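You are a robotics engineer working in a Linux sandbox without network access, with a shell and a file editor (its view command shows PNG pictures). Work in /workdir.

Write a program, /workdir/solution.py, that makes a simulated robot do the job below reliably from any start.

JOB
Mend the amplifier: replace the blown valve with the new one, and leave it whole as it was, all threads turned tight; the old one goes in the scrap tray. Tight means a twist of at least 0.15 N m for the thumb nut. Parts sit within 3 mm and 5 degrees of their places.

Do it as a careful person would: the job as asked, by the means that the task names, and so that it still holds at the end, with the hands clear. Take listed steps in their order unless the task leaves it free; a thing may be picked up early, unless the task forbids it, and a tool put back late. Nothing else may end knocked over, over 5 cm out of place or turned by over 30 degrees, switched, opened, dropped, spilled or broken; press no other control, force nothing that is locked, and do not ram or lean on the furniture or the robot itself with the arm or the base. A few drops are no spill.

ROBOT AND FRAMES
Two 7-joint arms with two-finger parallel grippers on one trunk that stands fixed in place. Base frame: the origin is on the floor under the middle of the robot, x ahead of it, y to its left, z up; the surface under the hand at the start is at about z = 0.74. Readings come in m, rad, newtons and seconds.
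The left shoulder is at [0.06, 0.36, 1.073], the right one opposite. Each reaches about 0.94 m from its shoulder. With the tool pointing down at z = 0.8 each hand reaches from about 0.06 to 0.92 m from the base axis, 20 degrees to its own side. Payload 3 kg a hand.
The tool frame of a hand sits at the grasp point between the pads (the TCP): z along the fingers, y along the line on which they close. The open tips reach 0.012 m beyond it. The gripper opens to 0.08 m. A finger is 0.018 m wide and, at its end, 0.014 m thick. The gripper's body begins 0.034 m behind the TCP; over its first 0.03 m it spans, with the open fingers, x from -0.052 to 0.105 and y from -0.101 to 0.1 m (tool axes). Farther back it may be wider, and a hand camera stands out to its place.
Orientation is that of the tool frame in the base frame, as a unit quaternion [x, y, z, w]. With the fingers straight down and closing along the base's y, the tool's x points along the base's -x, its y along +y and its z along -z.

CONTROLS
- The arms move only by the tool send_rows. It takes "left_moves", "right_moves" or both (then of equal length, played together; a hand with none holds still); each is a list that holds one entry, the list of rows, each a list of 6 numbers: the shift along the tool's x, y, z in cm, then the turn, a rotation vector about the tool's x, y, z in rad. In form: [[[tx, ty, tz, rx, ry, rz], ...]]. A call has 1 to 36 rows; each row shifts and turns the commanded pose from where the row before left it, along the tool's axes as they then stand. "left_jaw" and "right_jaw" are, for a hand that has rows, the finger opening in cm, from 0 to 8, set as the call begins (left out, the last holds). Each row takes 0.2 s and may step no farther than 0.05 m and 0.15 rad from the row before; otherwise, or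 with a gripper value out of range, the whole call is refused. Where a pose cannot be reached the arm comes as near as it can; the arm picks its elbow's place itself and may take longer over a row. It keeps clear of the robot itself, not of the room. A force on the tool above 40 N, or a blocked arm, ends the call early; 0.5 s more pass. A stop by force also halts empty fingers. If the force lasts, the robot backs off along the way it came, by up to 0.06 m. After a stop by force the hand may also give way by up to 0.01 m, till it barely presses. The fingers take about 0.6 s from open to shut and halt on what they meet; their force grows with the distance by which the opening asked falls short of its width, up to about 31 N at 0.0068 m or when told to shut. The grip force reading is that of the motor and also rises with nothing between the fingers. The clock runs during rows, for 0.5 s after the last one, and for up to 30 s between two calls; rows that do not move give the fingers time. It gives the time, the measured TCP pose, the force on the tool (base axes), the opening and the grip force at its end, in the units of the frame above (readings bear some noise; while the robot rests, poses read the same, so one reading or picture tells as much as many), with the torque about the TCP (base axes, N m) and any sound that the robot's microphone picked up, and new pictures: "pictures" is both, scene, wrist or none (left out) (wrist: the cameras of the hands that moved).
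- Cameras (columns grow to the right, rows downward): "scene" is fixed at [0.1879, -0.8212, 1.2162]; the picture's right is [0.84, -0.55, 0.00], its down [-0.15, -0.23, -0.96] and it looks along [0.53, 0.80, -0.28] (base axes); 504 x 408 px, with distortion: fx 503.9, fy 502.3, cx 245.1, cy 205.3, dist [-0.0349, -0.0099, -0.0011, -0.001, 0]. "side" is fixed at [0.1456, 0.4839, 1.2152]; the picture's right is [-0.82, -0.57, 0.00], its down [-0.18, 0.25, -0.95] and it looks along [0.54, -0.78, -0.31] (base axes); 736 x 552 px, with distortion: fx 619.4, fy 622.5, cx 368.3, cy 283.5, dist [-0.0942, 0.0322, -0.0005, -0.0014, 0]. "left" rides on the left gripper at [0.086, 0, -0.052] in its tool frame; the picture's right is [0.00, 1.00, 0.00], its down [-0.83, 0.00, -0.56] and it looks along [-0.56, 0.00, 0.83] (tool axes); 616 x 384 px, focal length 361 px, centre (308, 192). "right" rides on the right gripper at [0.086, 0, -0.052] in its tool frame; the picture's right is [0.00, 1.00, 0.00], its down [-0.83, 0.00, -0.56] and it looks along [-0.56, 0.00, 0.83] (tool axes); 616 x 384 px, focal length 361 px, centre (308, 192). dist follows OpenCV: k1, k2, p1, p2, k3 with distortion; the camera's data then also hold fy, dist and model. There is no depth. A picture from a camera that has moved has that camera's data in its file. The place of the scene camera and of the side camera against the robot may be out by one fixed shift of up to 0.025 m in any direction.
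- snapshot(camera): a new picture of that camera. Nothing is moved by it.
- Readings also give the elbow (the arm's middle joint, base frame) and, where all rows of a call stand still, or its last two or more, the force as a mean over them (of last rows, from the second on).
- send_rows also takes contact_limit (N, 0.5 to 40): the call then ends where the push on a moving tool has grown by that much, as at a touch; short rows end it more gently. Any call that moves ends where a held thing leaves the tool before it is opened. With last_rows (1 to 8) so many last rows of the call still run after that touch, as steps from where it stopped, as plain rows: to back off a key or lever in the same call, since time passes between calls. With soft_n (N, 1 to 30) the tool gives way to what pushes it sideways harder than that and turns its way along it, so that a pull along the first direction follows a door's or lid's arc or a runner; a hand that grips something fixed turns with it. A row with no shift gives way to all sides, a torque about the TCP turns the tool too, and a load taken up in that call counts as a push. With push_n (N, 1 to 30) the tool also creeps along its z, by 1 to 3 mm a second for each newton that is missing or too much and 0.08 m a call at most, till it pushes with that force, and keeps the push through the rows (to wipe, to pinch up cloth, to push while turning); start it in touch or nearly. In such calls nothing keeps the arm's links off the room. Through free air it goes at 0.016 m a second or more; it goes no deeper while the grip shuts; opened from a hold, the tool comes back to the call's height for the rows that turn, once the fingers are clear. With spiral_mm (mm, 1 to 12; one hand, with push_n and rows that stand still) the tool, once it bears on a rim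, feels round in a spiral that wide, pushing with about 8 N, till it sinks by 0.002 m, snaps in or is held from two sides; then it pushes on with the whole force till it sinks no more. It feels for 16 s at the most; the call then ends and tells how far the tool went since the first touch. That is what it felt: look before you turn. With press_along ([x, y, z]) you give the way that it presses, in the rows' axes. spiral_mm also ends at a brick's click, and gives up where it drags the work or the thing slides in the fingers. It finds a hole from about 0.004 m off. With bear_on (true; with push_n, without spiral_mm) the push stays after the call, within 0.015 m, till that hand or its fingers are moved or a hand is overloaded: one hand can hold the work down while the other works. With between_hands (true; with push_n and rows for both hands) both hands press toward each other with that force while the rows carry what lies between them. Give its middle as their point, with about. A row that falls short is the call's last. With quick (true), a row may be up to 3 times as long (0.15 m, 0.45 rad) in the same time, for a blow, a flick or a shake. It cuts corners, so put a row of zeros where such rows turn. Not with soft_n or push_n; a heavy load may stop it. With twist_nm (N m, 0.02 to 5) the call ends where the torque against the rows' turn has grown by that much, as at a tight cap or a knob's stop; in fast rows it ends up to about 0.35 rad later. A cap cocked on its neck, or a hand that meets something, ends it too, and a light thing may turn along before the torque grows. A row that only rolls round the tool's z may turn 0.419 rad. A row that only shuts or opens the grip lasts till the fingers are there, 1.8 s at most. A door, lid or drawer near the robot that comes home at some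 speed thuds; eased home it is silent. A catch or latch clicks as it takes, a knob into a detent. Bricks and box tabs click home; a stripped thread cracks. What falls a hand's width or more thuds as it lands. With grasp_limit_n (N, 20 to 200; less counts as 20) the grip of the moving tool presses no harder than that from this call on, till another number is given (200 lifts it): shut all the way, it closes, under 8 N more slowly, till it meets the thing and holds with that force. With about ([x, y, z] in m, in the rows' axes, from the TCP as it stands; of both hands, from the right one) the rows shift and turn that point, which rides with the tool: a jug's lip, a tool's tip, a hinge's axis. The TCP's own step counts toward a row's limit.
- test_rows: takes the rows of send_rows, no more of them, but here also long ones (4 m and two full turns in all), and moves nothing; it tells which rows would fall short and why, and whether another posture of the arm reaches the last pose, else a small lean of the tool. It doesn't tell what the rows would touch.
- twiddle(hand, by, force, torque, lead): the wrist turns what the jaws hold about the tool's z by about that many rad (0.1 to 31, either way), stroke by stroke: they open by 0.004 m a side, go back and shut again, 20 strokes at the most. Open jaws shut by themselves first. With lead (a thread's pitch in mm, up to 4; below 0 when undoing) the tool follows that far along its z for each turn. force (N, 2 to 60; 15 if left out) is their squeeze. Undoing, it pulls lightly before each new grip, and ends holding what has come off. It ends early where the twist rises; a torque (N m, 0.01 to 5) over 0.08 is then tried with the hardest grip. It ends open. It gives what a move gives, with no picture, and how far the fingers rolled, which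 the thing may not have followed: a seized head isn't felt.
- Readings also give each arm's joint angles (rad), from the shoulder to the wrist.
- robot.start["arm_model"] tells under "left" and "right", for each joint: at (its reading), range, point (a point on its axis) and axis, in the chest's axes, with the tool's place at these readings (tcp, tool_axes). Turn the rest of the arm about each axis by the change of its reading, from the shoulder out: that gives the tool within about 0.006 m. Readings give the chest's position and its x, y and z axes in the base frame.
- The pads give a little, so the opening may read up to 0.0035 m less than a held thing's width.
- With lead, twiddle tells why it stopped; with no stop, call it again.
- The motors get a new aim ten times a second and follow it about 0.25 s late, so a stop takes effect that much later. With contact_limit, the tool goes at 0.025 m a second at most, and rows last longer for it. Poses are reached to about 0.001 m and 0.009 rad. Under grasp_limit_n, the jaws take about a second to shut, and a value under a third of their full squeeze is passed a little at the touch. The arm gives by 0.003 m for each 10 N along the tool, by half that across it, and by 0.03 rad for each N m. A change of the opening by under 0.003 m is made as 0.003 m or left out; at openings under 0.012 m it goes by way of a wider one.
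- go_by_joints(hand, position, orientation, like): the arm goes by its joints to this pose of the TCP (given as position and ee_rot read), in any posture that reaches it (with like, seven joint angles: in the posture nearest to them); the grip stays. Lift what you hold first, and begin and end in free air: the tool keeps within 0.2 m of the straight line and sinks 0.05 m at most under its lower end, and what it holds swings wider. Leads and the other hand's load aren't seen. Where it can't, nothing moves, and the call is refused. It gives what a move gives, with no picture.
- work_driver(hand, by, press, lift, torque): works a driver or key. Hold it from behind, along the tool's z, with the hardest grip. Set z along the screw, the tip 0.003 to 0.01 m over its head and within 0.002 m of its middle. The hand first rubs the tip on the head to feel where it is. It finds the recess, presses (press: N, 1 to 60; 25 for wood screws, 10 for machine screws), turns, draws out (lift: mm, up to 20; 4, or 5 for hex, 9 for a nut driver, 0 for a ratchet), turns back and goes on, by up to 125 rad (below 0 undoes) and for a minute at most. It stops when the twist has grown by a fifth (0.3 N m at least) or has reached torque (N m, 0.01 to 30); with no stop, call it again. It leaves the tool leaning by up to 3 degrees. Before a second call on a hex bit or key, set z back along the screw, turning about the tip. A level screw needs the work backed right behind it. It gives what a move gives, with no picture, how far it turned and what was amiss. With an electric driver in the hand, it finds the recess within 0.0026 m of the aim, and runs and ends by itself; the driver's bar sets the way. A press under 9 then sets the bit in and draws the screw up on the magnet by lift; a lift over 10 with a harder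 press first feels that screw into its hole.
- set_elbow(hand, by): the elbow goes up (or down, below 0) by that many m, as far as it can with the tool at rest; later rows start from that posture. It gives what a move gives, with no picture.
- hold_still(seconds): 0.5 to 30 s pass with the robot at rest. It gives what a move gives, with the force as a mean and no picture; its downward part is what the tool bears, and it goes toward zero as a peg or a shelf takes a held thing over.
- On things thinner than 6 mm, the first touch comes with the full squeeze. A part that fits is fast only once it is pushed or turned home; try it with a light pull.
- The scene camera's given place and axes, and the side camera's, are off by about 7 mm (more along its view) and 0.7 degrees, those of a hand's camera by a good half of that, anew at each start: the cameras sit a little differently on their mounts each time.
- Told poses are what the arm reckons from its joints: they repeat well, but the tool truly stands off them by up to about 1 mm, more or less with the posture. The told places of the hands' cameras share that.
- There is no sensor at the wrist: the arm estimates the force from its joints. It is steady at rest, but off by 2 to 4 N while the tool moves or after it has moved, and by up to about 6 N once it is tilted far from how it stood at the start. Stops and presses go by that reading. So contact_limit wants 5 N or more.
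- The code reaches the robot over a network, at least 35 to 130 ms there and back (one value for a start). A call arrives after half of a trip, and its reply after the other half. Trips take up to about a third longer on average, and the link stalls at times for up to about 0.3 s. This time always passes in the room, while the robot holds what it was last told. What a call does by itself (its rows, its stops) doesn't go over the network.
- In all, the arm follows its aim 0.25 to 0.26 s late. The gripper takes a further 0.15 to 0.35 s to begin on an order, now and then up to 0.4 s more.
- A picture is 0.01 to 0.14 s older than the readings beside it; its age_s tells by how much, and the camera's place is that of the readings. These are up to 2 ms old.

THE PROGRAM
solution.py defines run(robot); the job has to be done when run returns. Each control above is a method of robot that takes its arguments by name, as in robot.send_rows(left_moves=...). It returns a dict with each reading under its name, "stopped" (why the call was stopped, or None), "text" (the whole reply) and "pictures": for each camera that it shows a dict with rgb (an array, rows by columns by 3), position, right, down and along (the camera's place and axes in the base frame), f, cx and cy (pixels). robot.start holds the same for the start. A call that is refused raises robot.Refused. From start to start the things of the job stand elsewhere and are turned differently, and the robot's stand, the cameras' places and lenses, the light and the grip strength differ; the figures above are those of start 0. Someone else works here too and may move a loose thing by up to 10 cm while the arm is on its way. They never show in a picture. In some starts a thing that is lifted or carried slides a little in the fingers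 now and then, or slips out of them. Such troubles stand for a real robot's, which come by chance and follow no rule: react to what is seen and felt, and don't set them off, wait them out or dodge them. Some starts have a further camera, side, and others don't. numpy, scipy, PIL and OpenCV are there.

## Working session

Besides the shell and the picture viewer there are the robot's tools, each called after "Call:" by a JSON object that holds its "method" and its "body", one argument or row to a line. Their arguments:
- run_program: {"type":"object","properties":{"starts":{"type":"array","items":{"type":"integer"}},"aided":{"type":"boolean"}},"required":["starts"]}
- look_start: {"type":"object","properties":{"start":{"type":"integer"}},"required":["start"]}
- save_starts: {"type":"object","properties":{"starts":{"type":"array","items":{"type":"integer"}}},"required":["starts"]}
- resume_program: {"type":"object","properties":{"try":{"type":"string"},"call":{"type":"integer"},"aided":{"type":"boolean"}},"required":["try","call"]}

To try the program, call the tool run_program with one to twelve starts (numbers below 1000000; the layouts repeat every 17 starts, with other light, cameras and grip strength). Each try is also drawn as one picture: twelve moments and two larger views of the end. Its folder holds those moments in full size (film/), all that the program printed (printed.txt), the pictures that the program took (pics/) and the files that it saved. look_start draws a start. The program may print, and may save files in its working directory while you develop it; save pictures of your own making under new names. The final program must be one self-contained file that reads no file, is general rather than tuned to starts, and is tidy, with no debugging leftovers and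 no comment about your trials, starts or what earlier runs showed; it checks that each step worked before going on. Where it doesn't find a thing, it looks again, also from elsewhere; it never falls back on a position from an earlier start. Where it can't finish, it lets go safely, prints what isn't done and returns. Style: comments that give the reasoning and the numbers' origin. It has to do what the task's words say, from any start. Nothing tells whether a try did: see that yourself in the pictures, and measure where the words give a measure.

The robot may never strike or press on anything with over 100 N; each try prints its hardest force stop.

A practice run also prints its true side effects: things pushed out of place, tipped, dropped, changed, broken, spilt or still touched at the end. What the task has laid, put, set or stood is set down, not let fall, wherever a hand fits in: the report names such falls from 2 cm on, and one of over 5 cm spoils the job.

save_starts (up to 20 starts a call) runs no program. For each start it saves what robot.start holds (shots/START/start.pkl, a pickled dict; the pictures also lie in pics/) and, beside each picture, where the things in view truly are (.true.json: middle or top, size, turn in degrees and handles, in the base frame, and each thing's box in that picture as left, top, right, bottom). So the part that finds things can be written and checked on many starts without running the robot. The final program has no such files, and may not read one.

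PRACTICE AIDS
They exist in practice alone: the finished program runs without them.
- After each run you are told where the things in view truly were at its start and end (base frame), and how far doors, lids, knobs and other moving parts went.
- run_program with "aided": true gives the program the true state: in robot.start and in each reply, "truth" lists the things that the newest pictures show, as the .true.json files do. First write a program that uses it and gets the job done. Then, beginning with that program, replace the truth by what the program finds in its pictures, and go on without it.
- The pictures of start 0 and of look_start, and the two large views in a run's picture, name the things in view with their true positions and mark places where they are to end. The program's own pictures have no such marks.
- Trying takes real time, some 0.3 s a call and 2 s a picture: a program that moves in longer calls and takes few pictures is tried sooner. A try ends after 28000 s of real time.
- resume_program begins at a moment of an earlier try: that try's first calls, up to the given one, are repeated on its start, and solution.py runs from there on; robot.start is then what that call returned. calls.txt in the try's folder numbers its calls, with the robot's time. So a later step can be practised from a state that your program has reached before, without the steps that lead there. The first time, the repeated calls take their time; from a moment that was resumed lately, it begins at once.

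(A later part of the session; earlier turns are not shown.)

```bash
cd /workdir && sed -n 420,900p main.py
```

```text
    low = centre[0] - radius, centre[1] - radius, 0, -PI, -0.5, 0
    high = centre[0] + radius, centre[1] + radius, CHASSIS_TOP, PI, 0.5, 2.1
    guesses = random.uniform(low, high, (20000, 6))
    guesses[::2, 2] = 0  # most things end on the bench itself
    for scale in 0.8 ** np.arange(15):
        R = Rotation.from_euler("ZXY", guesses[:, 3:]).as_matrix()
        places = guesses[:, :3] + np.outer(BENCH - (R[:, 2] @ (corners - middle).T).min(1), UP)
        score = 0
        for (points, _, weight), images in zip(cues, colours):
            points = places[:, None] + (points - middle) @ R.transpose(0, 2, 1)
            for view, image in zip(views, images):
                image = cv2.GaussianBlur(image, (0, 0), max(8 * scale, 0.8))
                score += weight * view.sample(image, view.project(points)).mean(1) / len(views)
        best = np.argsort(-score)[:300]
        changes = random.normal(size=(2700, 6)) * (random.random((2700, 6)) < 0.6) * [0.02, 0.02, 0.02, 0.2, 0.1, 0.3]
        guesses = np.vstack([guesses[best], np.repeat(guesses[best], 9, 0) + scale * changes])
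        guesses[:, 3] = wrap(guesses[:, 3])
        guesses = np.clip(guesses, low, high)
    pose = Pose(places[best[0]], R[best[0]]) @ Pose(-middle)
    # Where things hide each other in part, a true fit scores about 0.7 and a false one up to 0.5.
    return pose if score[best[0]] > 0.58 and guesses[0, 5] > 0.4 else None


def rolled_nut_edges(eye):
    """Seen nearly edge on, a nut shows the whole of its nearer face, and the near halves of its other rims."""
    if eye[2] > 0.009:
        return NUT.edges(eye)
    return joined(rim(HEAD, 0.004), rim(BOSS, 0), rim(HEAD, 0.014, eye))


def search_rolled(views, centre, radius):
    """Nuts that stand on their rims on the bench, the best first: the head's middle, with the boss towards y."""
    X, Y = np.meshgrid(*(np.arange(c - radius, c + radius, 0.002) for c in centre[:2]), indexing="ij")
    middles = np.stack([X, Y, np.full_like(X, BENCH + HEAD / 2)], -1)
    colour = np.mean([view.sample(brass(view) * view.usable, view.project(middles)) for view in views], 0)
    colour, found = cv2.GaussianBlur(colour, (0, 0), 3), []
    on_rim = Pose(R=turn([PI / 2, 0, 0])) @ Pose((0, 0, -0.009))
    while colour.max() > 0.35 and len(found) < 6:
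        middle = middles[np.unravel_index(colour.argmax(), colour.shape)]
        best = max((fit(views, rolled_nut_edges, Pose(middle, rz(k * PI / 6)), (0.005, 0.005, 0.001, 0, 0, 0.2), on_rim)
                    for k in range(12)), key=lambda pose: pose.support)
        found.append(best @ on_rim.inv())
        found[-1].support = best.support
        colour[np.hypot(X - middle[0], Y - middle[1]) < HEAD] = 0
    return sorted((pose for pose in found if pose.support > NUT.proof), key=lambda pose: -pose.support)


def nut_is_there(view, guess):
    """Shaded brass on the red retainer has faint edges: half of them count, against a fifth with no nut there."""
    pose = fit([view], NUT.edges, guess, (0.005, 0.005, 0, 0, 0, 0))
    top = view.project(pose(stacked(circle(0.016), [NUT.height])))
    return pose.support > 0.35 and view.sample(brass(view), top).mean() > 0.8


def tray_is_there(view, tray):
    """Past a held valve too little of the rim shows for a fit, but the red has to end where the tray does."""
    hull = cv2.convexHull(np.round(view.project(tray(stacked(TRAY.loops[0], (0, TRAY.height))))).astype(np.int32))
    inside = cv2.fillConvexPoly(np.zeros(view.light.shape, np.uint8), hull, 1)
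    depth = cv2.distanceTransform(inside, cv2.DIST_L2, 5) - cv2.distanceTransform(1 - inside, cv2.DIST_L2, 5)
    # Bands 9 to 21 pixels within and without; its place may be 6 mm, or 9 pixels, off.
    within, without = (np.average(red(view), weights=view.usable * (abs(depth - d) < 6) + 1e-6) for d in (15, -15))
    return within - without > 0.65


def on_front(y, z):
    """A grid of points on the amplifier's front, which bears a dark red panel in a pale frame."""
    return np.array([(FRONT, a, b) for a in y for b in z])


# Points on the panel's upper half, which shows over the tray, and round it; crowded at its ends.
PANEL = on_front([-0.121, -0.115, *np.linspace(-0.11, 0.11, 7), 0.115, 0.121], (0.024, 0.04))
FRAME = np.vstack([on_front(np.linspace(-0.12, 0.12, 9), [0.049]),
                   on_front((-0.137, -0.13, 0.13, 0.137), (0.024, 0.04))])


def panel_edges(_eye):
    """The panel's upper edge, and the sides of the chassis' top as far back as the cage's middle."""
    sides = [(x, y, CHASSIS_TOP) for x in np.linspace(FRONT + 0.004, 0, 10) for y in (-0.134, 0.134)]
    upper = on_front(np.linspace(-0.12, 0.12, 30), [0.043])
    return np.vstack([upper, sides]), np.repeat(np.eye(3)[[1, 0]], (len(upper), len(sides)), 0)


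def search_panel(views, was):
    """The amplifier's frame by its panel, within 0.12 m and 30 degrees of where it was, or None."""
    colours = [red(view) for view in views]
    shifts = np.array(list(itertools.product(np.arange(-0.12, 0.121, 0.003), repeat=2))) @ np.eye(3)[:2]

    def redness(points):
        moved = points + shifts[:, None]
        return np.mean([view.sample(colour, view.project(moved)) for view, colour in zip(views, colours)], (0, 2))

    guesses = []
    for pose in map(was.turned, np.radians(np.arange(-30, 31, 2))):
        score = redness(pose(PANEL)) - redness(pose(FRAME))
        guesses.append((score.max(), Pose(pose.p + shifts[score.argmax()], pose.R)))
    score, guess = max(guesses, key=lambda g: g[0])
    for view in views:  # with redness stressed, the chassis' edge 3 pixels off is not taken for the panel's
        view.rgb = np.dstack([view.rgb, 400 * ramp(view.rg - view.gb, 0, 0.6)])
    pose = fit(views, panel_edges, guess, (0.005, 0.005, 0, 0, 0, 0.05), reaches=(6, 4, 3, 2))
    pose.score = score
    return pose if score > 0.4 and pose.support > 0.65 else None


def dome_light(view, valve):
    """The middling brightness of a valve's top; a mirror's few highlights do not count."""
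    spots = np.vstack([circle(d) for d in (0.006, 0.012, 0.018)])
    return float(np.median(view.sample(view.light, view.project(valve(DOME) + spots @ view.camera.R.T[:2]))))


def upright_valve(view, guess):
    return fit([view], valve_edges, guess, (0.005, 0.005, 0, 0, 0, 0), reaches=(8, 5, 3, 2))


def search_spare(view, centre, radius):
    """Holders in which a valve with a dark top stands."""
    found = []
    for holder in search(view, HOLDER, at(centre, BENCH), radius, count=8):
        valve = upright_valve(view, holder.level(SPARE_FOOT))
        wood = np.median(view.sample(view.light, view.project(holder(HOLDER.points * [0.85, 0.85, 1]))))
        if valve.support > 0.5 and apart(valve.p, holder.p) < 0.008 and dome_light(view, valve) < 0.7 * wood:
            valve.score = holder.score * valve.support
            found.append(valve)
    return sorted(found, key=lambda pose: -pose.score)


def mark_yaw(view, valve):
    """The valve's yaw by the white stripe on its base (0: stripe towards -x), or None."""
    eye = view.camera.p - valve.p
    a = math.atan2(eye[1], eye[0]) + np.radians(np.arange(-75, 76))
    ring = valve.p + BASE_R * np.stack([np.cos(a), np.sin(a), 0 * a], 1)
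    rings = [ring + z * UP for z in (0.018, 0.021, 0.024, 0.027)]
    # The stripe, 14 degrees wide, runs up the whole base, which a glint does not.
    light = np.min(view.sample(view.light, view.project(np.array(rings))), 0)
    flank = np.maximum(light[:-30], light[30:])
    i = int(np.argmax((light[15:-15] + 5) / (flank + 5)))
    if light[i + 15] + 5 < 1.2 * (flank[i] + 5):
        return None
    weight = np.maximum(light[i:i + 31] - (light[i + 15] + flank[i]) / 2, 0)
    return wrap(float(weight @ a[i:i + 31] / weight.sum()) + PI)


def bare_bench(view, X, Y):
    """Which cells of the bench's plane lie in a wide, even, bright stretch with nothing on it."""
    image = cv2.GaussianBlur(view.rgb, (0, 0), 2)  # wide enough to wipe out the wood's grain
    logs, grey = np.log(image + 25), image.mean(2)
    slope = np.sqrt((cv2.Sobel(logs, -1, 1, 0) ** 2 + cv2.Sobel(logs, -1, 0, 1) ** 2).max(2)) / 8
    even = (slope < 0.022) & (grey > 0.4 * np.percentile(grey, 80))  # the floor is far darker
    even = cv2.erode(even * view.usable, np.ones((3, 3)))
    cells = view.sample(even, view.project(np.stack([X, Y, np.full_like(X, BENCH)], -1))) > 0.99
    cells = cv2.morphologyEx(cells.astype(np.uint8), cv2.MORPH_OPEN, np.ones((4, 4), np.uint8))
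    _, labels, stats, _ = cv2.connectedComponentsWithStats(cells, connectivity=4)
    wide = stats[:, cv2.CC_STAT_AREA] * (X[1, 0] - X[0, 0]) ** 2 > 0.008  # more than a loose thing's top
    return wide[labels] & (labels > 0)


# ---------------------------------------------------------------------------- moving

# The gripper as boxes in the tool's frame: its body, the camera and the plug opposite, and the wrist.
GRIPPER = np.array([[(-0.028, -0.102, -0.10), (0.028, 0.102, -0.034)],
                    [(-0.052, -0.025, -0.11), (0.105, 0.025, -0.036)],
                    [(-0.050, -0.050, -0.28), (0.050, 0.050, -0.100)]])


class Hand:
    """One arm: straight moves to absolute poses, moves till touch, and its camera."""

    def __init__(self, robot, readings, name):
        self.robot, self.readings, self.name = robot, readings, name
        self.side = 1 if name == "left" else -1
        self.shoulder = (0.06, 0.36 * self.side)
        self.rest = tool((0.3, 0.62 * self.side, 1.15), 0)
        self.aim = self.pose  # rows count from the commanded pose, so it is kept track of
        self.mount = np.zeros(6)  # the camera's error on its mount
        self.amp = None  # the amplifier's frame as this arm reckons it
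        self.panel = None  # where this camera sees the panel in that frame
        self.load = None

    def read(self, key):
        return self.readings[f"{self.name}_{key}"]

    @property
    def pose(self):
        return Pose(self.read("position"), Rotation.from_quat(self.read("ee_rot")).as_matrix())

    def call(self, control, **arguments):
        reply = getattr(self.robot, control)(**arguments)
        self.readings.update(reply)
        return reply

    def look(self, past_load=True):
        view = View(self.call("snapshot", camera=self.name)["pictures"][self.name], self.mount)
        half = self.read("opening") / 2
        for side in (1, -1):
            finger = itertools.product((-0.012, 0.012), (side * (half - 0.001), side * (half + 0.026)), (-0.03, 0.013))
            view.hide(self.pose(list(finger)))
        if self.load and past_load:
            view.hide((self.pose @ self.load.held)(self.load.solid))
        return view

    def distance(self, p):
        return apart(p, self.shoulder)

    def reaches(self, p):
        return NEAR - 0.03 < self.distance(p) < REACH + 0.03

    def bearing(self, p):
        return math.atan2(p[1] - self.shoulder[1], p[0] - self.shoulder[0])

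    def easy_yaw(self, p):
        """The tool's yaw at which the last joint stands in its middle."""
        return self.bearing(p) + self.side * WRIST_MIDDLE

    def send(self, rows, jaw=None, free=False, **options):
        """Play rows; free says that nothing is touched, so the measured pose tells the aim."""
        if jaw is not None:
            options[f"{self.name}_jaw"] = 100 * jaw
        for first in range(0, len(rows), 36):
            batch, start = np.array(rows[first:first + 36], float), self.aim
            for row in batch:
                self.aim = self.aim.nudged(row * [0.01, 0.01, 0.01, 1, 1, 1])
            reply = self.call("send_rows", **{f"{self.name}_moves": [batch.tolist()]}, **options)
            pose, way = self.pose, self.aim.p - start.p
            if "row's line" in (reply["stopped"] or "") and way @ way > 1e-12:
                self.aim = Pose(start.p + way * (way @ (pose.p - start.p)) / (way @ way), self.aim.R)
            elif reply["stopped"] or "push_n" in options:
                self.aim = pose
            elif free:  # small differences are mostly the joints' friction, large ones a row that fell short
                shift, twist = self.aim.inv()(pose.p), self.aim.turn_to(pose)
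                self.aim = self.aim.nudged(np.r_[shift * (1 if np.linalg.norm(shift) > 0.003 else 0.4),
                                                 twist * (1 if np.linalg.norm(twist) > 0.025 else 0.4)])
            if self.load and self.read("opening") < self.load.width - 0.005:
                part, self.load = self.load, None
                part.pose, part.lost = self.pose @ part.held, True
                raise Slipped(f"the {part.name} slipped out of the fingers")
            if reply["stopped"]:
                break
        return reply

    @staticmethod
    def line(start, goal, step):
        twist, way = start.turn_to(goal), goal.p - start.p
        n = max(1, math.ceil(max(np.linalg.norm(way) / step, np.linalg.norm(twist) / 0.145)))
        return [np.r_[100 * way @ start.R @ turn(twist * i / n) / n, twist / n] for i in range(n)]

    @staticmethod
    def rolls(angle):
        n = math.ceil(abs(angle) / 0.41)
        return [[0, 0, 0, 0, 0, angle / n] for _ in range(n)]

    def routes(self, goal, step):
        """Ways to a pose; an upright tool may turn either way round, the wrist's easier way first."""
        start, change = self.aim, wrap(goal.yaw - self.aim.yaw)
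        if abs(change) < 0.3 or max(start.tilt, goal.tilt) > 0.3:
            yield self.line(start, goal, step)
        if max(start.tilt, goal.tilt) > 0.3:
            return
        swing = self.easy_yaw(goal.p) - self.easy_yaw(start.p)
        wrist = self.read("joint angles")[6] - WRIST_MIDDLE
        most = min(2.5, 0.14 * np.linalg.norm(goal.p - start.p) / step)
        for angle in sorted(change + 2 * PI * np.arange(-1, 2), key=lambda a: abs(wrist + self.side * (a - swing)))[:2]:
            rest = angle - np.clip(angle, -most, most)
            yield self.rolls(-rest) + self.line(start @ Pose(R=rz(-rest)), goal, step)
            yield self.line(start, goal @ Pose(R=rz(rest)), step) + self.rolls(-rest)

    def in_reach(self, rows):
        rows = np.array(rows[:36], float).tolist()
        return "every row is in reach" in self.robot.test_rows(**{f"{self.name}_moves": [rows]})["text"]

    def route(self, goal, step=0.045):
        return next((rows for rows in self.routes(goal, step) if len(rows) < 3 or self.in_reach(rows)), None)

    def swing(self, goal):
        """Go by the joints, into the posture that has the elbow straight up; tells whether the arm could.

        Along rows the elbow drifts till a joint meets its end, and the arm's errors drift with it.
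        """
        wrist = WRIST_MIDDLE + self.side * wrap(goal.yaw - self.easy_yaw(goal.p))
        try:
            self.call("go_by_joints", hand=self.name, position=goal.p.tolist(),
                      orientation=Rotation.from_matrix(goal.R).as_quat().tolist(),
                      like=[-self.side * self.bearing(goal.p), 0.2, 0, 1.8, 0, 1.5, wrist])
        except self.robot.Refused:  # rows may still get there
            return False
        self.aim = self.pose
        return True

    def move(self, goal, step=0.045, jaw=None, exact=False):
        """Go through free air and make sure of arriving; exact takes out the last half millimetre."""
        stopped = self.send(self.route(goal, step) or next(self.routes(goal, step)), jaw, free=True)["stopped"]
        for _ in range(3):
            off, askew = np.linalg.norm(goal.p - self.pose.p), np.linalg.norm(self.pose.turn_to(goal))
            there = off < (0.0005 if exact else 0.003) and askew < (0.005 if exact else 0.03)
            if there or stopped or np.linalg.norm(self.read("ft_force")) > 15:  # the reading's error stays under 10 N
                break
            if exact:
                self.aim = self.pose
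            stopped = self.send(next(self.routes(goal, step)), free=True)["stopped"]
        if stopped or np.linalg.norm(goal.p - self.pose.p) > 0.004 or np.linalg.norm(self.pose.turn_to(goal)) > 0.05:
            raise Trouble(f"the {self.name} hand did not get to {goal.p.round(3)}: {stopped or 'out of reach'}")

    def travel(self, goal, jaw=None, exact=False, via=None):
        """Up, across over the tallest thing (the cage's handle, 0.2 m) with 2 cm to spare, and down.

        A load goes in straight lines where it can; a way by the joints may sag by 5 cm, so it starts higher.
        """
        safe = BENCH + 0.22 + (self.load.hang if self.load else 0.012)
        if apart(goal.p, self.aim.p) > 0.02 or np.linalg.norm(self.aim.turn_to(goal)) > 0.2:
            high, top = safe + 0.04, goal.level(max(safe, goal.p[2]))
            self.rise(safe if self.load else high)
            if via is not None:
                self.move(Pose(at(via, safe), self.aim.R))
            if not (self.load and self.route(top)):
                self.rise(high)
                self.swing(goal.level(max(high, goal.p[2])))
            self.move(top, jaw=jaw)
            if goal.p[2] >= safe and not exact:
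                return
        if goal.p[2] < self.aim.p[2] - 0.005 and goal.p[2] < safe:
            if self.lower(goal, step=0.01, limit=10) > 0.005:
                self.move(self.aim.level(safe), 0.02)
                raise Trouble(f"something is in the way at {goal.p.round(3)}")
        self.move(goal, 0.02, jaw, exact)

    def rise(self, z):
        if self.aim.p[2] < z - 0.004:
            self.move(self.aim.level(z), 0.03)

    def lower(self, goal, beyond=0.0, step=0.002, limit=6):
        """Go down to a pose, or by beyond past it, till a touch; tells how far above it that ends.

        The force reading wanders by some 4 N in motion, so an early stop is tried once more.
        """
        for _ in range(2):
            stopped = self.send(self.line(self.aim, goal.raised(-beyond), step), contact_limit=limit)["stopped"]
            if not stopped or self.pose.p[2] - goal.p[2] < 0.003:
                break
            self.send(self.line(self.aim, self.aim.raised(0.002), step))
        return self.pose.p[2] - goal.p[2]

    def shift(self, height):
        return self.send(self.line(self.aim, self.aim.raised(height), 0.002))

    def push(self, force, seconds=2.0, **options):
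        return self.send([[0] * 6] * round(seconds / 0.2), push_n=force, **options)

    def grip(self, opening):
        self.send([[0] * 6], opening)
        return self.read("opening")

    def clearance(self, pose, opening, points):
        """How far the gripper and the wrist stay from the points, at this pose and with the fingers this wide."""
        fingers = np.array([[(-0.01, y - 0.008, -0.034), (0.01, y + 0.008, 0.012)]
                            for y in (-opening / 2 - 0.008, opening / 2 + 0.008)])
        local, elbow = pose.inv()(points), pose.inv()(at(self.shoulder, ELBOW_HEIGHT))
        gaps = [np.linalg.norm(local - np.clip(local, low, high), axis=1) for low, high in [*GRIPPER, *fingers]]
        # The last joint but one is a drum that lies crosswise on the elbow's side (its place: from arm_model).
        x, y, z = (local @ rz(math.atan2(elbow[1], elbow[0])) - [0.088, 0, -0.207]).T
        gaps.append(np.hypot(np.maximum(np.hypot(x, z) - 0.052, 0), np.maximum(abs(y) - 0.12, 0)))
        return np.min(gaps, initial=1.0)


# ---------------------------------------------------------------------------- the job

class Part:
    """A thing of the job: how it looks, how it is gripped, and where it is."""

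    def __init__(self, name, face, solid, grip=0.0, width=0.0, yaws=(), edges=None, clear=0.025):
        self.name, self.face, self.solid = name, face, solid
        self.held_edges = edges
        self.width, self.jaw = width, width + 0.02
        self.grips = [tool((0, 0, grip), yaw) for yaw in yaws]  # the tool's poses against it
        self.top = solid[:, 2].max()
        self.hang = max(grip, 0.012)  # how far it, or the finger tips, reach below the TCP
        self.clear = clear  # the lift that frees it from its seat
        self.pose = None  # where it stands
        self.held = None  # its pose in the tool's frame
        self.seat = None  # where it belongs, in the amplifier's frame
        self.spot = None  # where it waits
        self.seated = False
        self.risen = 0.0  # how far up its thread a nut is
        self.lost = False

    @property
    def edges(self):
        """Those that show while it is held."""
        return self.held_edges or self.face.edges


def nut(name):
    part = Part(name, NUT, block(0.025, 0.025, 0.014), NUT.height, 0.024, np.arange(24) * PI / 12)
    part.jaw = 0.037  # narrow, for one that has come to lie close to something
    return part


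def valve(name):
    # The glass has flats 22.5 degrees apart; gripped across two of them it does not twist.
    # On a diagonal the gripper clears the studs, and no stud hides the valve from the camera.
    return Part(name, None, block(0.03, 0.03, 0.092), 0.075, 0.0275, np.radians([45, -45, 135, -135]), valve_edges)


# The chassis, the transformers behind the cage, and the three studs.
AMPLIFIER = np.vstack([block(0.158, 0.268, CHASSIS_TOP, (0.038, 0)), block(0.065, 0.18, 0.133, (0.077, 0)),
                       block(0.006, 0.006, 0.158), *(block(0.006, 0.006, 0.185, (0, y)) for y in (-STUD_Y, STUD_Y))])
CELL = 0.005  # of the bench's map

# Grips on the ends of the cage's handle, for turning it by a right angle: first those that lean alike
# before and after. The tips stay 5 mm off the plate. At that height no corner comes down to a stud.
ENDWISE = [tool((0, 0, 0.145), yaw, side * lean)
           for lean in (0.8, 0.6, 1.0, 1.2, 0.4) for side in (1, -1) for yaw in (0, PI)]
HANDLE_LENGTH = 0.07
TURNING_HEIGHT = BENCH + 0.38


def least_under(field, solid, yaw):
    """For each cell of a map, its least value under a solid that stands there at this yaw."""
    foot = np.zeros((61, 61), np.uint8)
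    foot[tuple(np.round(Pose(R=rz(yaw))(solid)[:, :2] / CELL).astype(int).T + 30)] = 1
    return cv2.erode(field.astype(np.float32), foot, borderValue=0)


class Job:
    def __init__(self, robot):
        # The last two come from a picture of which nothing can be made.
        self.failures = (Trouble, Slipped, robot.Refused, np.linalg.LinAlgError, cv2.error)
        readings = dict(robot.start)
        self.hands = [Hand(robot, readings, name) for name in ("left", "right")]
        self.active = self.hands[0]
        self.cage_nuts = [nut("right cage nut"), nut("left cage nut")]
        self.retainer_nut = nut("retainer's nut")
        self.cage = Part("cage", CAGE, np.vstack([block(0.066, 0.236, 0.125), block(0.014, 0.066, 0.149)]),
                         0.140, 0.014, (PI / 2, -PI / 2), held_cage_edges, clear=0.145)
        self.retainer = Part("retainer", RETAINER, block(0.034, 0.132, 0.008), 0.0125, 0.034, (PI / 2, -PI / 2))
        self.old, self.good, self.spare = valve("blown valve"), valve("good valve"), valve("new valve")
        walls = stacked(np.vstack([outline(0.13, 0.11, step=0.007), outline(0.12, 0.1, 0.008, step=0.007)]),
                        np.linspace(0.005, TRAY.height, 4))
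        self.tray = Part("scrap tray", TRAY, np.vstack([block(0.13, 0.11, 0), walls]))
        self.holder = Part("valve holder", HOLDER, block(0.07, 0.07, HOLDER.height))
        self.nuts = [*self.cage_nuts, self.retainer_nut]
        self.parts = [*self.nuts, self.cage, self.retainer, self.old, self.good, self.spare, self.tray, self.holder]
        for part, y, z in ((self.cage_nuts[0], -STUD_Y, CAGE_TOP), (self.cage_nuts[1], STUD_Y, CAGE_TOP),
                           (self.cage, 0, CHASSIS_TOP), (self.retainer, 0, RETAINER_SEAT),
                           (self.retainer_nut, 0, RETAINER_SEAT + RETAINER.height),
                           (self.old, -SOCKET_Y, VALVE_SEAT), (self.good, SOCKET_Y, VALVE_SEAT)):
            part.seat, part.seated = Pose((0, y, z)), True
        self.amp = None
        self.X, self.Y = np.meshgrid(np.arange(0.2, 0.9, CELL), np.arange(-0.7, 0.7, CELL), indexing="ij")
        self.bare = np.zeros(self.X.shape, bool)
        self.inland = None  # each cell's distance from the bench's edge
        self.clutter = np.zeros((0, 3))
        self.doubts = []  # what is not sure to be done, but does not keep the amplifier from being closed

    # -- hands

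    def use(self, hand):
        """One hand works at a time; the other waits out at its side."""
        for other in self.hands:
            if other is not hand and apart(other.pose.p, other.rest.p) > 0.02:
                other.travel(other.rest)
        self.active = hand
        return hand

    def nearest(self, *places):
        """Of the hands whose camera has been measured, the one that has to stretch least."""
        return min((hand for hand in self.hands if hand.amp), key=lambda hand: max(map(hand.distance, places)))

    def obstacles(self, *but):
        return np.vstack([self.amp(AMPLIFIER)] + [p.pose(p.solid) for p in self.parts if p.pose and p not in but])

    @staticmethod
    def grip_room(hand, grip, part, points):
        """The gripper's clearance in a grip from above; what lies under its tips is not in the way."""
        near = (points[:, 2] > grip.p[2] - 0.011) & (np.hypot(*(points - grip.p).T[:2]) < 0.2 + 0.2 * grip.tilt)
        return hand.clearance(grip, part.jaw, points[near])

    def choose_grip(self, hand, part, *poses):
        """The grip that is clear of things at these poses of the part, the first above all, and easy on the wrist."""
        known = self.obstacles(part)

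        def merit(grip):
            grips = [pose @ grip for pose in poses]
            sure, unsure = ([min(0.012, self.grip_room(hand, g, part, points)) for g in grips]
```

```bash
cd /workdir && sed -n 900,1400p main.py
```

```text
            sure, unsure = ([min(0.012, self.grip_room(hand, g, part, points)) for g in grips]
                            for points in (known, self.clutter))
            strain = max(abs(wrap(g.yaw - hand.easy_yaw(g.p))) for g in grips)
            return 2 * (sure[0] + min(sure)) + 0.5 * (unsure[0] + min(unsure)) - 0.001 * strain - 0.01 * (strain > 2.6)

        return max(part.grips, key=merit)

    # -- the bench and the amplifier

    def survey(self):
        """Find the amplifier by its two cage nuts, the tray, the spare, and bare bench."""
        best = {}
        for places in (((0.58, 0.17), (0.28, 0.22)), ((0.48, 0.0), (0.66, 0.3)), ((0.45, 0.45), (0.68, 0.1))):
            for hand, (x, y) in itertools.product(self.hands, places):
                self.use(hand).travel(tool((x, y * hand.side, 1.17), 0), jaw=0.08)
                view = hand.look()
                self.bare |= bare_bench(view, self.X, self.Y)
                middle = at((x + 0.15, y * hand.side), BENCH)
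                for key, found in (("amplifier", self.search_amp(view, middle, 0.35)),
                                   ("tray", [t for t in search(view, TRAY, middle, 0.35) if t.score > 0.55]),
                                   ("spare", search_spare(view, middle, 0.35))):
                    if found and (key not in best or found[0].score > best[key].score):
                        best[key] = found[0]
            if len(best) == 3:
                self.amp, self.tray.pose, self.spare.pose = best["amplifier"], best["tray"], best["spare"]
                self.holder.pose = self.spare.pose.level(BENCH)
                return
        raise Trouble(f"of the amplifier, the tray and the spare, only these are to be seen: {sorted(best)}")

    @staticmethod
    def amp_frame(a, b):
        """From the two cage nuts; the front is the side that faces the robot."""
        a, b = sorted((a, b), key=lambda p: p[1])
        return Pose(at((a + b) / 2, BENCH), rz(math.atan2(a[0] - b[0], b[1] - a[1])))

    def search_amp(self, view, centre, radius):
        """Pairs of nuts that lie as far apart as the studs, on a dark plate; a red panel speaks for them."""
        found = []
        for a, b in itertools.combinations(search(view, NUT, at(centre, BENCH + CAGE_TOP), radius, count=8), 2):
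            amp = self.amp_frame(a.p, b.p)
            plate = view.project(amp(np.c_[outline(0.03, 0.15), np.full(180, CAGE_TOP)]))
            amp.score = a.score + b.score + view.sample(red(view), view.project(amp(PANEL))).mean()
            if abs(apart(a.p, b.p) - 2 * STUD_Y) < 0.015 and view.sample(dark_grey(view), plate).mean() > 0.4:
                found.append(amp)
        return sorted(found, key=lambda pose: -pose.score)

    def calibrate(self, hand):
        """Measure how the camera sits on the hand, and with that where the studs are.

        The camera is some 4 mm and 0.4 degrees off its told place, more along its view, and a
        nut's hole forgives 1 mm. Seen with the hand rolled to all sides, a nut stays put only
        with the true mounting.
        """
        top = BENCH + CAGE_TOP + NUT.height
        tops = np.array([at(self.amp(part.seat.p), top) for part in self.cage_nuts])
        sightings = []

        def misses(x):
            out = [x[:6] / [0.003, 0.003, 0.008, 0.006, 0.006, 0.006], [(apart(x[6:], x[8:]) - 2 * STUD_Y) / 0.0005]]
            for view, i, pixel in sightings:
                view.camera = view.told.nudged(x[:6])
                out.append((view.project(at(x[6 + 2 * i:], top)) - pixel) / 0.5)
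            return np.concatenate(out)

        def sight(pose):
            """Add a picture and solve anew; gives the middling miss in pixels."""
            with contextlib.suppress(Trouble):  # a picture from as near as the arm gets will do
                hand.travel(pose, jaw=0.08)
            view = hand.look()
            for i, p in enumerate(tops):
                for found in search(view, NUT, p - NUT.height * UP, 0.025, count=1):
                    found = fit([view], NUT.edges, found, (0.005, 0.005, 0.01, 0, 0, 0))
                    if found.support > 0.7:
                        sightings.append((view, i, view.project(found(NUT.height * UP))))
            if not sightings:
                raise Trouble("the cage's nuts are not where they were seen")
            x = least_squares(misses, np.r_[hand.mount, tops[:, :2].ravel()], x_scale=0.001, loss="soft_l1").x
            hand.mount, tops[:, :2] = x[:6], x[6:].reshape(2, 2)
            return 0.5 * np.median(abs(misses(x)[7:]))

        self.use(hand)
        for swing, distance in ((0, 0.26), (0.8, 0.26), (-0.8, 0.26), (0, 0.18)):
            miss = sight(watching(tops.mean(0), self.amp.yaw + swing, distance))
        for p, swing in itertools.product(tops, (-2.1, -0.7, 0.7, 2.1)):
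            if hand.distance(p) < REACH:
                miss = sight(tool(p + 0.045 * UP, hand.easy_yaw(p) + swing))
        if len(sightings) < 8 or miss > 1 or abs(apart(*tops) - 2 * STUD_Y) > 0.003:
            raise Trouble(f"the {hand.name} camera's pictures of the nuts do not agree")
        hand.amp = self.amp_frame(*tops)
        panel = self.see_panel(hand)
        hand.panel = panel and hand.amp.inv() @ panel

    def see_panel(self, hand):
        views = list(self.views(hand, hand.amp((FRONT, 0, 0.03)), hand.amp.yaw, ((0.3, 0.36, 0.8), (-0.3, 0.36, 0.8))))
        return search_panel(views, hand.amp) if len(views) == 2 else None

    def follow_amp(self, hand):
        """If the amplifier has been shifted, shift all that is known of it likewise."""
        panel = hand.panel and self.see_panel(hand)
        motion = panel and panel @ (hand.amp @ hand.panel).inv()
        if motion and max(apart(p, motion(p)) for p in hand.amp(PANEL)) > 0.002:  # less may be the pictures' noise
            for owner in (self, *self.hands):
                owner.amp = owner.amp and motion @ owner.amp
            for part in self.parts:
                if part.seated:
                    part.pose = motion @ part.pose

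    def map_bench(self):
        """Tell the bench from the drop before it; what stands on it unknown may be 0.11 m tall."""
        # Behind its edge all is bench, and a gap of up to 0.2 m in that edge is a thing on it.
        bench = np.maximum.accumulate(cv2.morphologyEx(self.bare.astype(np.uint8), cv2.MORPH_CLOSE, np.ones((1, 41))))
        self.inland = cv2.distanceTransform(bench, cv2.DIST_L2, 5) * CELL
        # Where things stand so thick that no bench shows, it is taken to run on as before the amplifier.
        bench = bench | bench[:, self.cells(self.amp.p[None])[1]]
        unknown = bench * ~self.bare * (self.distances(self.obstacles()) > 0.04)
        # Blurred, a mere line such as the joint between two benches is up to 3 cm wide.
        unknown = cv2.morphologyEx(unknown, cv2.MORPH_OPEN, np.ones((7, 7)))[::3, ::3] > 0
        x, y = self.X[::3, ::3][unknown], self.Y[::3, ::3][unknown]
        self.clutter = np.vstack([np.c_[x, y, np.full(len(x), BENCH + z)] for z in (0.03, 0.07, 0.11)])

    def cells(self, points):
        cells = np.round((points[:, :2] - [self.X[0, 0], self.Y[0, 0]]) / CELL).astype(int)
        return tuple(np.clip(cells, 0, np.array(self.X.shape) - 1).T)

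    def distances(self, points):
        """Each cell's level distance from the nearest of the points."""
        empty = np.ones(self.X.shape, np.uint8)
        empty[self.cells(points)] = 0
        return cv2.distanceTransform(empty, cv2.DIST_L2, 5) * CELL

    def room(self, points):
        """Each cell's distance from the points, from what is not bare bench, and from a line 3 cm within its edge."""
        bare = cv2.distanceTransform(self.bare.astype(np.uint8), cv2.DIST_L2, 5) * CELL
        return np.min([bare, self.inland - 0.03, self.distances(points) - 0.005], 0)

    def free_spot(self, part, holder=None):
        """Bare bench near a part's seat, in reach, away from the edge, and with room for the gripper."""
        home = self.amp(part.seat.p)
        waiting = [other for other in self.parts if other.spot and other is not part]
        # The cage is off the amplifier only while its own nuts lie still, so it is not in the gripper's way there.
        solids = [o.solid * [1, 1, 0] if o is self.cage and part in self.cage_nuts else o.solid for o in waiting]
        points = np.vstack([self.obstacles(part), self.clutter, *(o.spot(solid) for o, solid in zip(waiting, solids))])
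        room = self.room(points)
        if part is self.cage:  # so tall a thing must leave the gripper's half width free round the others
            others = [self.tray.pose.p, self.spare.pose.p, *(o.spot.p for o in waiting if o not in self.cage_nuts)]
            room = np.minimum(room, self.distances(np.array(others)) - 0.105)
        ranges = {hand: np.hypot(self.X - hand.shoulder[0], self.Y - hand.shoulder[1]) for hand in self.hands}
        fitters = [self.nearest(home), *(hand for hand in self.hands if hand.amp and hand.distance(home) < REACH)]
        stretch = np.maximum(np.min([ranges[hand] for hand in fitters], 0), ranges.get(holder, 0))
        cramp = np.minimum(*ranges.values())
        open_ = (cramp > NEAR) & (stretch < REACH + 0.025 * (part is not self.cage))
        tall = self.distances(points[points[:, 2] > BENCH + 0.045])  # from what reaches up to the gripper's body
        body = block(0.2, 0.056, 0) if part is self.retainer else block(0.08, 0.08, 0)
        choices = []
        for yaw in self.amp.yaw + (np.arange(-1, 3) * PI / 4 if part.face.period else np.zeros(1)):
            margin = least_under(room, part.solid, yaw)
            merit = np.minimum(margin, 0.025) - 0.1 * np.hypot(self.X - home[0], self.Y - home[1]) - 0.002 * abs(yaw)
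            # Someone may move it farther off, or nearer, or up to something tall.
            merit -= 0.5 * np.maximum(np.maximum(stretch - REACH, NEAR - cramp) + 0.07, 0)
            merit -= 0.3 * np.maximum(0.08 - least_under(tall, body, yaw), 0) * (part is not self.cage)
            merit += 0.2 * np.minimum(self.inland, 0.15) * (part in self.nuts)  # a nut that slips may roll
            fits = open_ & (margin > 0.005) & (tall > 0.055)
            choices += [(merit[i, j], self.X[i, j], self.Y[i, j], yaw) for i, j in 2 * np.argwhere(fits[::2, ::2])]
        best = None
        for merit, x, y, yaw in sorted(choices, reverse=True):
            if best and merit < best.merit:
                break
            spot = Pose((x, y, BENCH), rz(yaw))
            hand = holder or self.nearest(spot.p, home)
            grips = part.grips[::3 if part in self.nuts else 1]
            free = np.array([self.grip_room(hand, spot @ grip, part, points) > 0.01 for grip in grips])
            # A nut is best gripped twice, crosswise.
            spot.merit = merit - 0.05 * (part in self.nuts and not any(free & np.roll(free, len(free) // 4)))
            if any(free) and (not best or spot.merit > best.merit):
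                best = spot
        if not best:
            raise Trouble(f"there is no room for the {part.name}")
        return best

    def plan_spots(self):
        """Whichever part chooses first may crowd out the others, so several orders are compared."""
        plans = []
        for order in itertools.permutations(([self.cage], [self.retainer], self.nuts)):
            for part in self.parts:
                part.spot = None
            with contextlib.suppress(Trouble):
                # The retainer and its nut choose once more, since they have to reckon with the cage's spot.
                for part in itertools.chain(*order, [self.retainer, self.retainer_nut]):
                    part.spot = self.free_spot(part)
                plans.append({part: part.spot for part in self.parts if part.spot})
        if not plans:
            raise Trouble("there is no room on the bench for the parts")
        for part, spot in max(plans, key=lambda plan: sum(spot.merit for spot in plan.values())).items():
            part.spot = spot

    def carry(self, hand, goal):
        """Take a load to a pose by a way that stays over the bench, so that a slip cannot end on the floor."""
        def over_bench(a, b):
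            return self.inland[self.cells(np.linspace(a[:2], b[:2], 20))].min() > 0.04

        start, via = hand.aim.p, None
        if not over_bench(start, goal.p):
            corners = sorted(zip(self.X[::4, ::4].flat, self.Y[::4, ::4].flat),
                             key=lambda p: apart(start, p) + apart(p, goal.p))
            via = next((p for p in corners[:400] if over_bench(start, p) and over_bench(p, goal.p)), None)
        hand.travel(goal, via=via)

    def prepare(self):
        self.survey()
        near, far = sorted(self.hands, key=lambda hand: hand.distance(self.amp.p))
        self.calibrate(near)
        self.amp = near.amp
        for part in self.parts:
            if part.seated:
                part.pose = self.amp @ part.seat
        if min(far.distance(part.pose.p) for part in self.cage_nuts) < REACH:
            with contextlib.suppress(Trouble):  # the nearer hand may well do it alone
                self.calibrate(far)
        self.map_bench()
        self.plan_spots()

    # -- finding a part

    def sight(self, view, part, radius):
        """The part's pose in a picture, within radius of where it was, or None."""
        was = part.pose
        if not part.face:
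            found = search_spare(view, was.p, radius) if part is self.spare and was.p[2] < BENCH + 0.03 else []
            found += [f for f in [upright_valve(view, was)] if f.support > 0.55]  # the hand may shade the holder
            return Pose(found[0].p, was.R) if found else None
        if part.face.period:
            return search_oblong(view, part.face, was, radius)
        found = self.search_part(view, part, was.p, radius)
        if found:
            part.face = found[0].face
        return found[0] if found else None

    def search_part(self, view, part, centre, radius):
        """Which way up a loose nut lies is only sure from close by, where it is looked at last."""
        if part not in self.nuts:
            return search(view, part.face, centre, radius)
        found = [pose for face in ((NUT,) if part.seated else (NUT, UPTURNED))
                 for pose in search(view, face, centre, radius) if not self.is_other_nut(part, pose)]
        return sorted(found, key=lambda pose: 0.07 * (pose.face is UPTURNED) - pose.support)

    def is_other_nut(self, part, pose):
        return part in self.nuts and any(n is not part and apart(pose.p, n.pose.p) < 0.015 for n in self.nuts)

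    def watch(self, hand, target, yaw, distance, slant=None):
        """A picture of the target from this far, or from as much farther as keeps the gripper clear."""
        points = np.vstack([self.obstacles(), self.clutter])
        slant = slant or (0.36 if hand.load else 0.59)  # a load covers the picture's middle
        while hand.clearance(watching(target, yaw, distance, slant), 0.08, points) < 0.02:
            distance += 0.02
        hand.travel(watching(target, yaw, distance, slant), jaw=None if hand.load else 0.08)
        return hand.look()

    def views(self, hand, target, yaw, stands):
        """Pictures from those of the stands (a swing round the target, a distance) that are in reach."""
        for swing, *stand in stands:
            with contextlib.suppress(Trouble):
                yield self.watch(hand, target, yaw + swing, *stand)

    def locate(self, hand, part, yaw):
        """Look where the part was; failing that from higher up, and then from other sides."""
        stands = (0, 0.33), *((swing, 0.4) for swing in (0, 1.2, -1.2, 2.4, -2.4))
        radii = 0.04, 0.16, 0.2, 0.2, 0.3, 0.3
        for view, radius in zip(self.views(hand, part.pose(part.top * UP), yaw, stands), radii):
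            found = self.sight(view, part, radius)
            if found:
                part.pose = found
                return
        part.lost = part is not self.tray
        raise Trouble(f"the {part.name} is not to be found")

    def three_views(self, hand, target, distance):
        stands = [(swing, distance) for swing in (0, 0.9, -0.9, 1.8, -1.8, 2.7)]
        views = list(itertools.islice(self.views(hand, target, hand.easy_yaw(target), stands), 3))
        if not views:
            raise Trouble(f"the {hand.name} camera does not get to see {target.round(2)}")
        return views

    def triangulate(self, views, part, target, radius, heights):
        """The part's pose by pictures from several sides, wherever among these heights it stands, or None."""
        slopes = (0, 0.27, -0.27) if part is self.retainer else (0,)  # one of its ends may lie on the tray's rim
        guesses = []
        for centre in (at(target, z) for z in heights):
            if part.face:
                guesses += [(pose.face.edges, pose) for view in views
                            for pose in self.search_part(view, part, centre, radius)[:2]]
            else:
                guesses.append((valve_edges, Pose(centre)))
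        play = 0.005, 0.005, 0.005, 0.05, 0.05, 0.05
        found = [fit(views, edges, pose @ Pose(R=turn([slope, 0, 0])), play, reaches=(8, 5, 3, 2))
                 for edges, pose in guesses for slope in slopes]
        found = [f for f in found if f.support > (part.face or NUT).proof and not self.is_other_nut(part, f)]
        return max(found, key=lambda f: f.support, default=None)

    def find_fallen(self, hand, part):
        """Find a part that has slipped, at whatever height it came to rest."""
        was = part.pose
        target, heights = at(was.p, BENCH + 0.05), np.arange(BENCH, was.p[2] + 0.005, 0.008)
        for distance, radius in ((0.33, 0.08), (0.42, 0.25)):
            views = self.three_views(hand, target, distance)
            pose = self.triangulate(views, part, target, radius, heights)
            if part in self.nuts:  # a plug looks much like one on its rim, but it was there from the first
                rolled = (found for found in search_rolled(views, target, radius)
                          if self.bare[self.cells(found.p[None])].all() and not self.is_other_nut(part, found))
                pose = self.inspect_nut(hand, part, pose, next(rolled, None))
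            if part is self.cage:
                self.right_cage(search_toppled(views, CAGE_CUES, part.solid, target, radius + 0.07))
            if part is self.retainer:
                for view in views:  # the other red things
                    view.hide(self.tray.pose(block(0.136, 0.116, TRAY.height)))
                    view.hide(self.amp(on_front((-0.13, 0.13), (0, CHASSIS_TOP))))
                self.right_retainer(hand, search_toppled(views, RETAINER_CUES, part.solid, target, radius + 0.07))
            if pose:
                # The views give the height to 2 mm; what it may lie on gives it exactly.
                floors = BENCH + np.array([0, TRAY_FLOOR, CHASSIS_TOP, CAGE_TOP, part.seat.p[2]])
                floor = floors[abs(floors - pose.p[2]).argmin()]
                period = part.face.period if part.face else 0
                part.pose = Pose(at(pose.p, floor if abs(floor - pose.p[2]) < 0.003 else max(pose.p[2], BENCH)),
                                 rz(was.yaw + (wrap(pose.yaw - was.yaw, period) if period else 0)))
                if part is self.retainer and abs(pose.R[2, 1]) > 0.1:
                    self.drag_clear(hand, part, self.obstacles(part))
                    raise Trouble(f"the {part.name} lay aslant")
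                # A nut that has dropped over its stud may have caught the thread.
                part.seated = part in self.nuts and np.linalg.norm(self.amp(part.seat(THREAD * UP)) - pose.p) < 0.004
                part.lost, part.risen = False, THREAD
                return
        raise Trouble(f"the {part.name} fell and is not to be found")

    def inspect_nut(self, hand, part, flat, rolled):
        """Gives the pose of a nut that lies flat, or None; one that stands on its rim is tipped onto its boss.

        From afar a nut that lies boss up, or stands on its rim, passes for an upright one 4 mm lower.
        """
        if not flat and not rolled:
            return None
        place = flat.p if flat else at(rolled.p, BENCH)
        views = self.three_views(hand, place, 0.17)
        flat = self.triangulate(views, part, place, 0.012, place[2] + 0.004 * np.arange(-1, 2)) or flat
        for rolled in search_rolled(views, place, 0.015)[:1]:
            if not flat or rolled.support > flat.support - 0.05:  # a flat one fits its own shape better by 0.1 or more
                part.pose = rolled.level(BENCH)
                self.tip_over(hand, part, at(rolled.p, BENCH + HEAD), rolled.R @ (0, 0.025, 0))
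        return flat

    def right_retainer(self, hand, pose):
        """If it stands on its edge, or leans on something, lay it down."""
        if not pose:
            return
        part, (foot, crest) = self.retainer, sorted(pose([(-0.017, 0, 0.004), (0.017, 0, 0.004)]), key=lambda p: p[2])
        part.pose = Pose(at(crest, max(foot[2] - 0.004, BENCH)), rz(pose.yaw))
        self.tip_over(hand, part, crest, part.pose.R @ (0.03, 0, 0))

    def tip_over(self, hand, part, crest, way):
        """Wipe the crest of a part that stands on edge this way, or the other if that has more of the room it needs."""
        points = self.obstacles(part)
        beside = KDTree(points[points[:, 2] > part.pose.p[2] + 0.002, :2])
        ways = sorted((way, -way), key=lambda w: -min(beside.query((part.pose(part.solid) + w)[:, :2])[0].min(), 0.02))
        if not self.drag(hand, part, crest, ways, points):
            raise Trouble(f"the {part.name} stands on its edge where the fingers do not get at it")
        raise Trouble(f"the {part.name} stood on its edge")

    def right_cage(self, pose):
        """If it lies on its side, take it by the ends of its handle, turn it upright, and stand it on the bench."""
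        if not pose:
            return
        part = self.cage
        hand, grip = self.come_over_toppled(pose)
        part.pose, part.held = pose, grip.inv()
        for goal in ((pose @ grip).ahead(-0.02), pose @ grip):
            if hand.send(hand.line(hand.aim, goal, 0.01), contact_limit=8)["stopped"]:
                raise Trouble(f"something is in the way to the handle of the {part.name}")
        if abs(hand.grip(0) - HANDLE_LENGTH) > 0.005:
            raise Trouble(f"the handle of the {part.name} is not between the fingers")
        hand.load = part
        try:
            hand.move(hand.aim.level(TURNING_HEIGHT), 0.015)
            hand.move(Pose(hand.aim.p, rz(pose.yaw) @ grip.R))
            hand.move(self.over_free_bench(hand, part))
        finally:  # this grip is of no use for anything else, so the cage goes down wherever it is by now
            if hand.load:
                hand.lower(hand.aim.level(BENCH + grip.p[2]), 0.02, step=0.008, limit=8)
                hand.load, part.pose = None, hand.pose @ part.held
                hand.grip(0.08)
                hand.move(hand.aim.ahead(-0.05), 0.015)
        raise Trouble(f"the {part.name} lay on its side")

    def over_free_bench(self, hand, part):
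        """The nearest pose at the hand's height from which it can lower its load onto bare bench."""
        points, held = np.vstack([self.obstacles(part), self.clutter]), hand.aim @ part.held
        places = [Pose((self.X[i, j], self.Y[i, j], BENCH), rz(yaw)) for yaw in held.yaw + np.arange(-2, 3) * PI / 6
                  for i, j in 4 * np.argwhere(least_under(self.room(points), part.solid, yaw)[::4, ::4] > 0.01)]
        places = sorted((place for place in places if NEAR < hand.distance(place.p) < REACH),
                        key=lambda place: apart(place.p, held.p) + 0.1 * abs(wrap(place.yaw - held.yaw)))
        for goal in (place @ part.held.inv() for place in places[:150]):
            above = goal.level(hand.aim.p[2])
            rows = hand.line(hand.aim, above, 0.045) + hand.line(above, goal, 0.045)
            if hand.clearance(goal, 0.08, points) > 0.005 and hand.in_reach(rows):
                return above
        raise Trouble(f"the {hand.name} hand reaches no free place for the {part.name}")

    def come_over_toppled(self, pose):
        """Bring a hand over the toppled cage, leaning so that it can turn it upright; gives that hand and its grip."""
        handle = pose(ENDWISE[0].p)
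        points = np.vstack([self.obstacles(self.cage), block(0.4, 0.4, 0) + at(handle, BENCH)])
        for hand in sorted(self.hands, key=lambda hand: hand.distance(handle)):
            grips = [g for g in ENDWISE if (pose @ g).R[2, 2] < 0 and hand.clearance(pose @ g, 0.08, points) > 0.005]
            for grip in sorted(grips, key=lambda g: hand.clearance(pose @ g, 0.08, self.clutter) < 0.005):
                above = (pose @ grip).level(TURNING_HEIGHT)
                way = above.ahead(-0.02), pose @ grip, above, Pose(above.p, rz(pose.yaw) @ grip.R)
                self.use(hand).rise(TURNING_HEIGHT)
                rows = [row for a, b in zip(way, way[1:]) for row in hand.line(a, b, 0.05)]
                if hand.swing(way[0]) and hand.in_reach(rows):
                    hand.move(way[0], jaw=0.08, exact=True)
                    return hand, grip
        raise Trouble("the cage lies on its side, and no hand gets at its handle")

    # -- taking and putting

    def hand_for(self, part, goal):
        """The hand that holds a part, or else the one that best reaches it and its goal."""
        if self.active.load:
            return self.active
        if part.lost:
            self.find_fallen(self.use(self.nearest(part.pose.p, goal.p)), part)
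        hand = self.nearest(part.pose.p, goal.p)
        if part.spot and not part.seated and not hand.reaches(part.pose.p):  # the other hand is to pass it on
            hand = next((other for other in self.hands if other.reaches(part.pose.p)), hand)
        return self.use(hand)

    def take(self, part, goal):
        """Get a part into a hand, from wherever it is by now; gives that hand."""
        hand = self.hand_for(part, goal)
        if hand.load:
            return hand
        if not part.seated:
            self.fetch(hand, part, goal)
            if part.face is UPTURNED:
                self.turn_over(hand, part)
                raise Trouble(f"the {part.name} lay upside down")
            if part.spot and hand is not self.nearest(goal.p) and not (hand.amp and hand.reaches(goal.p)):
                part.spot = self.free_spot(part, hand)
                self.set_down(hand, part)
                raise Trouble(f"the {part.name} had to be passed on to the other hand")
        elif part in self.nuts:
            self.unscrew(hand, part)
        else:
            self.take_off_seat(hand, part)
        return hand

    def fetch(self, hand, part, goal):
        """Pick up a loose part, in a grip that also suits its goal."""
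        for _ in range(4):
            self.locate(hand, part, (part.pose @ self.choose_grip(hand, part, part.pose)).yaw)
            if part is self.spare:
                self.read_mark(hand, part)
            grip = self.choose_grip(hand, part, part.pose, part.pose.turned(PI / 2) if part in self.nuts else goal)
            if self.make_room(hand, part, part.pose @ grip):
                continue
            self.hover(hand, part, grip)
            found = self.sight(hand.look(), part, 0.012)
            if found:  # or else it has been moved meanwhile
                part.pose = found
                if self.close_on(hand, part, grip) and (part not in self.nuts or self.grip_across(hand, part, grip)):
                    return self.lift(hand, part)
        part.lost = True
        raise Trouble(f"could not pick up the {part.name}")

    def make_room(self, hand, part, grip):
        """Drag a flat part away from what keeps the gripper off it; tells whether it did.

        What is taken for clutter may be flat, or a shadow, so failing that the hand may go down there by feel.
        """
        known = self.obstacles(part)
        for points in (np.vstack([known, self.clutter]), known):
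            room = self.grip_room(hand, grip, part, points)
            if room > 0.006:  # things are known to about 4 mm
                return False
            if part.top < 0.02 and self.drag_clear(hand, part, points):
                return True
        if room <= 0:
            raise Trouble(f"there is no room for the gripper at the {part.name}")
        return False

    def drag_clear(self, hand, part, points):
        """Drag a flat part by the shortest free way to where it can be gripped; tells whether there is one."""
        start = part.pose
        heights = points[:, 2] - start.p[2]
        beside = KDTree(points[(heights > 0.002) & (heights < part.top + 0.005), :2])
        spine = start(np.outer(np.linspace(-1, 1, 9), (0, part.face.radius - part.width / 2, 0)))[:, :2]

        def suits(way):
            gaps = [beside.query(spine + step)[0].min() - part.width / 2 for step in np.linspace(0, way[:2], 9)]
            end = start.shifted(way)
            if min(gaps) < min(gaps[0] - 0.001, 0.004) or self.inland[self.cells(end.p[None])] < 0.04:
                return False  # it would run into something, or come near the bench's edge
            return hand.reaches(end.p) and any(self.grip_room(hand, end @ g, part, points) > 0.012 for g in part.grips)
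```

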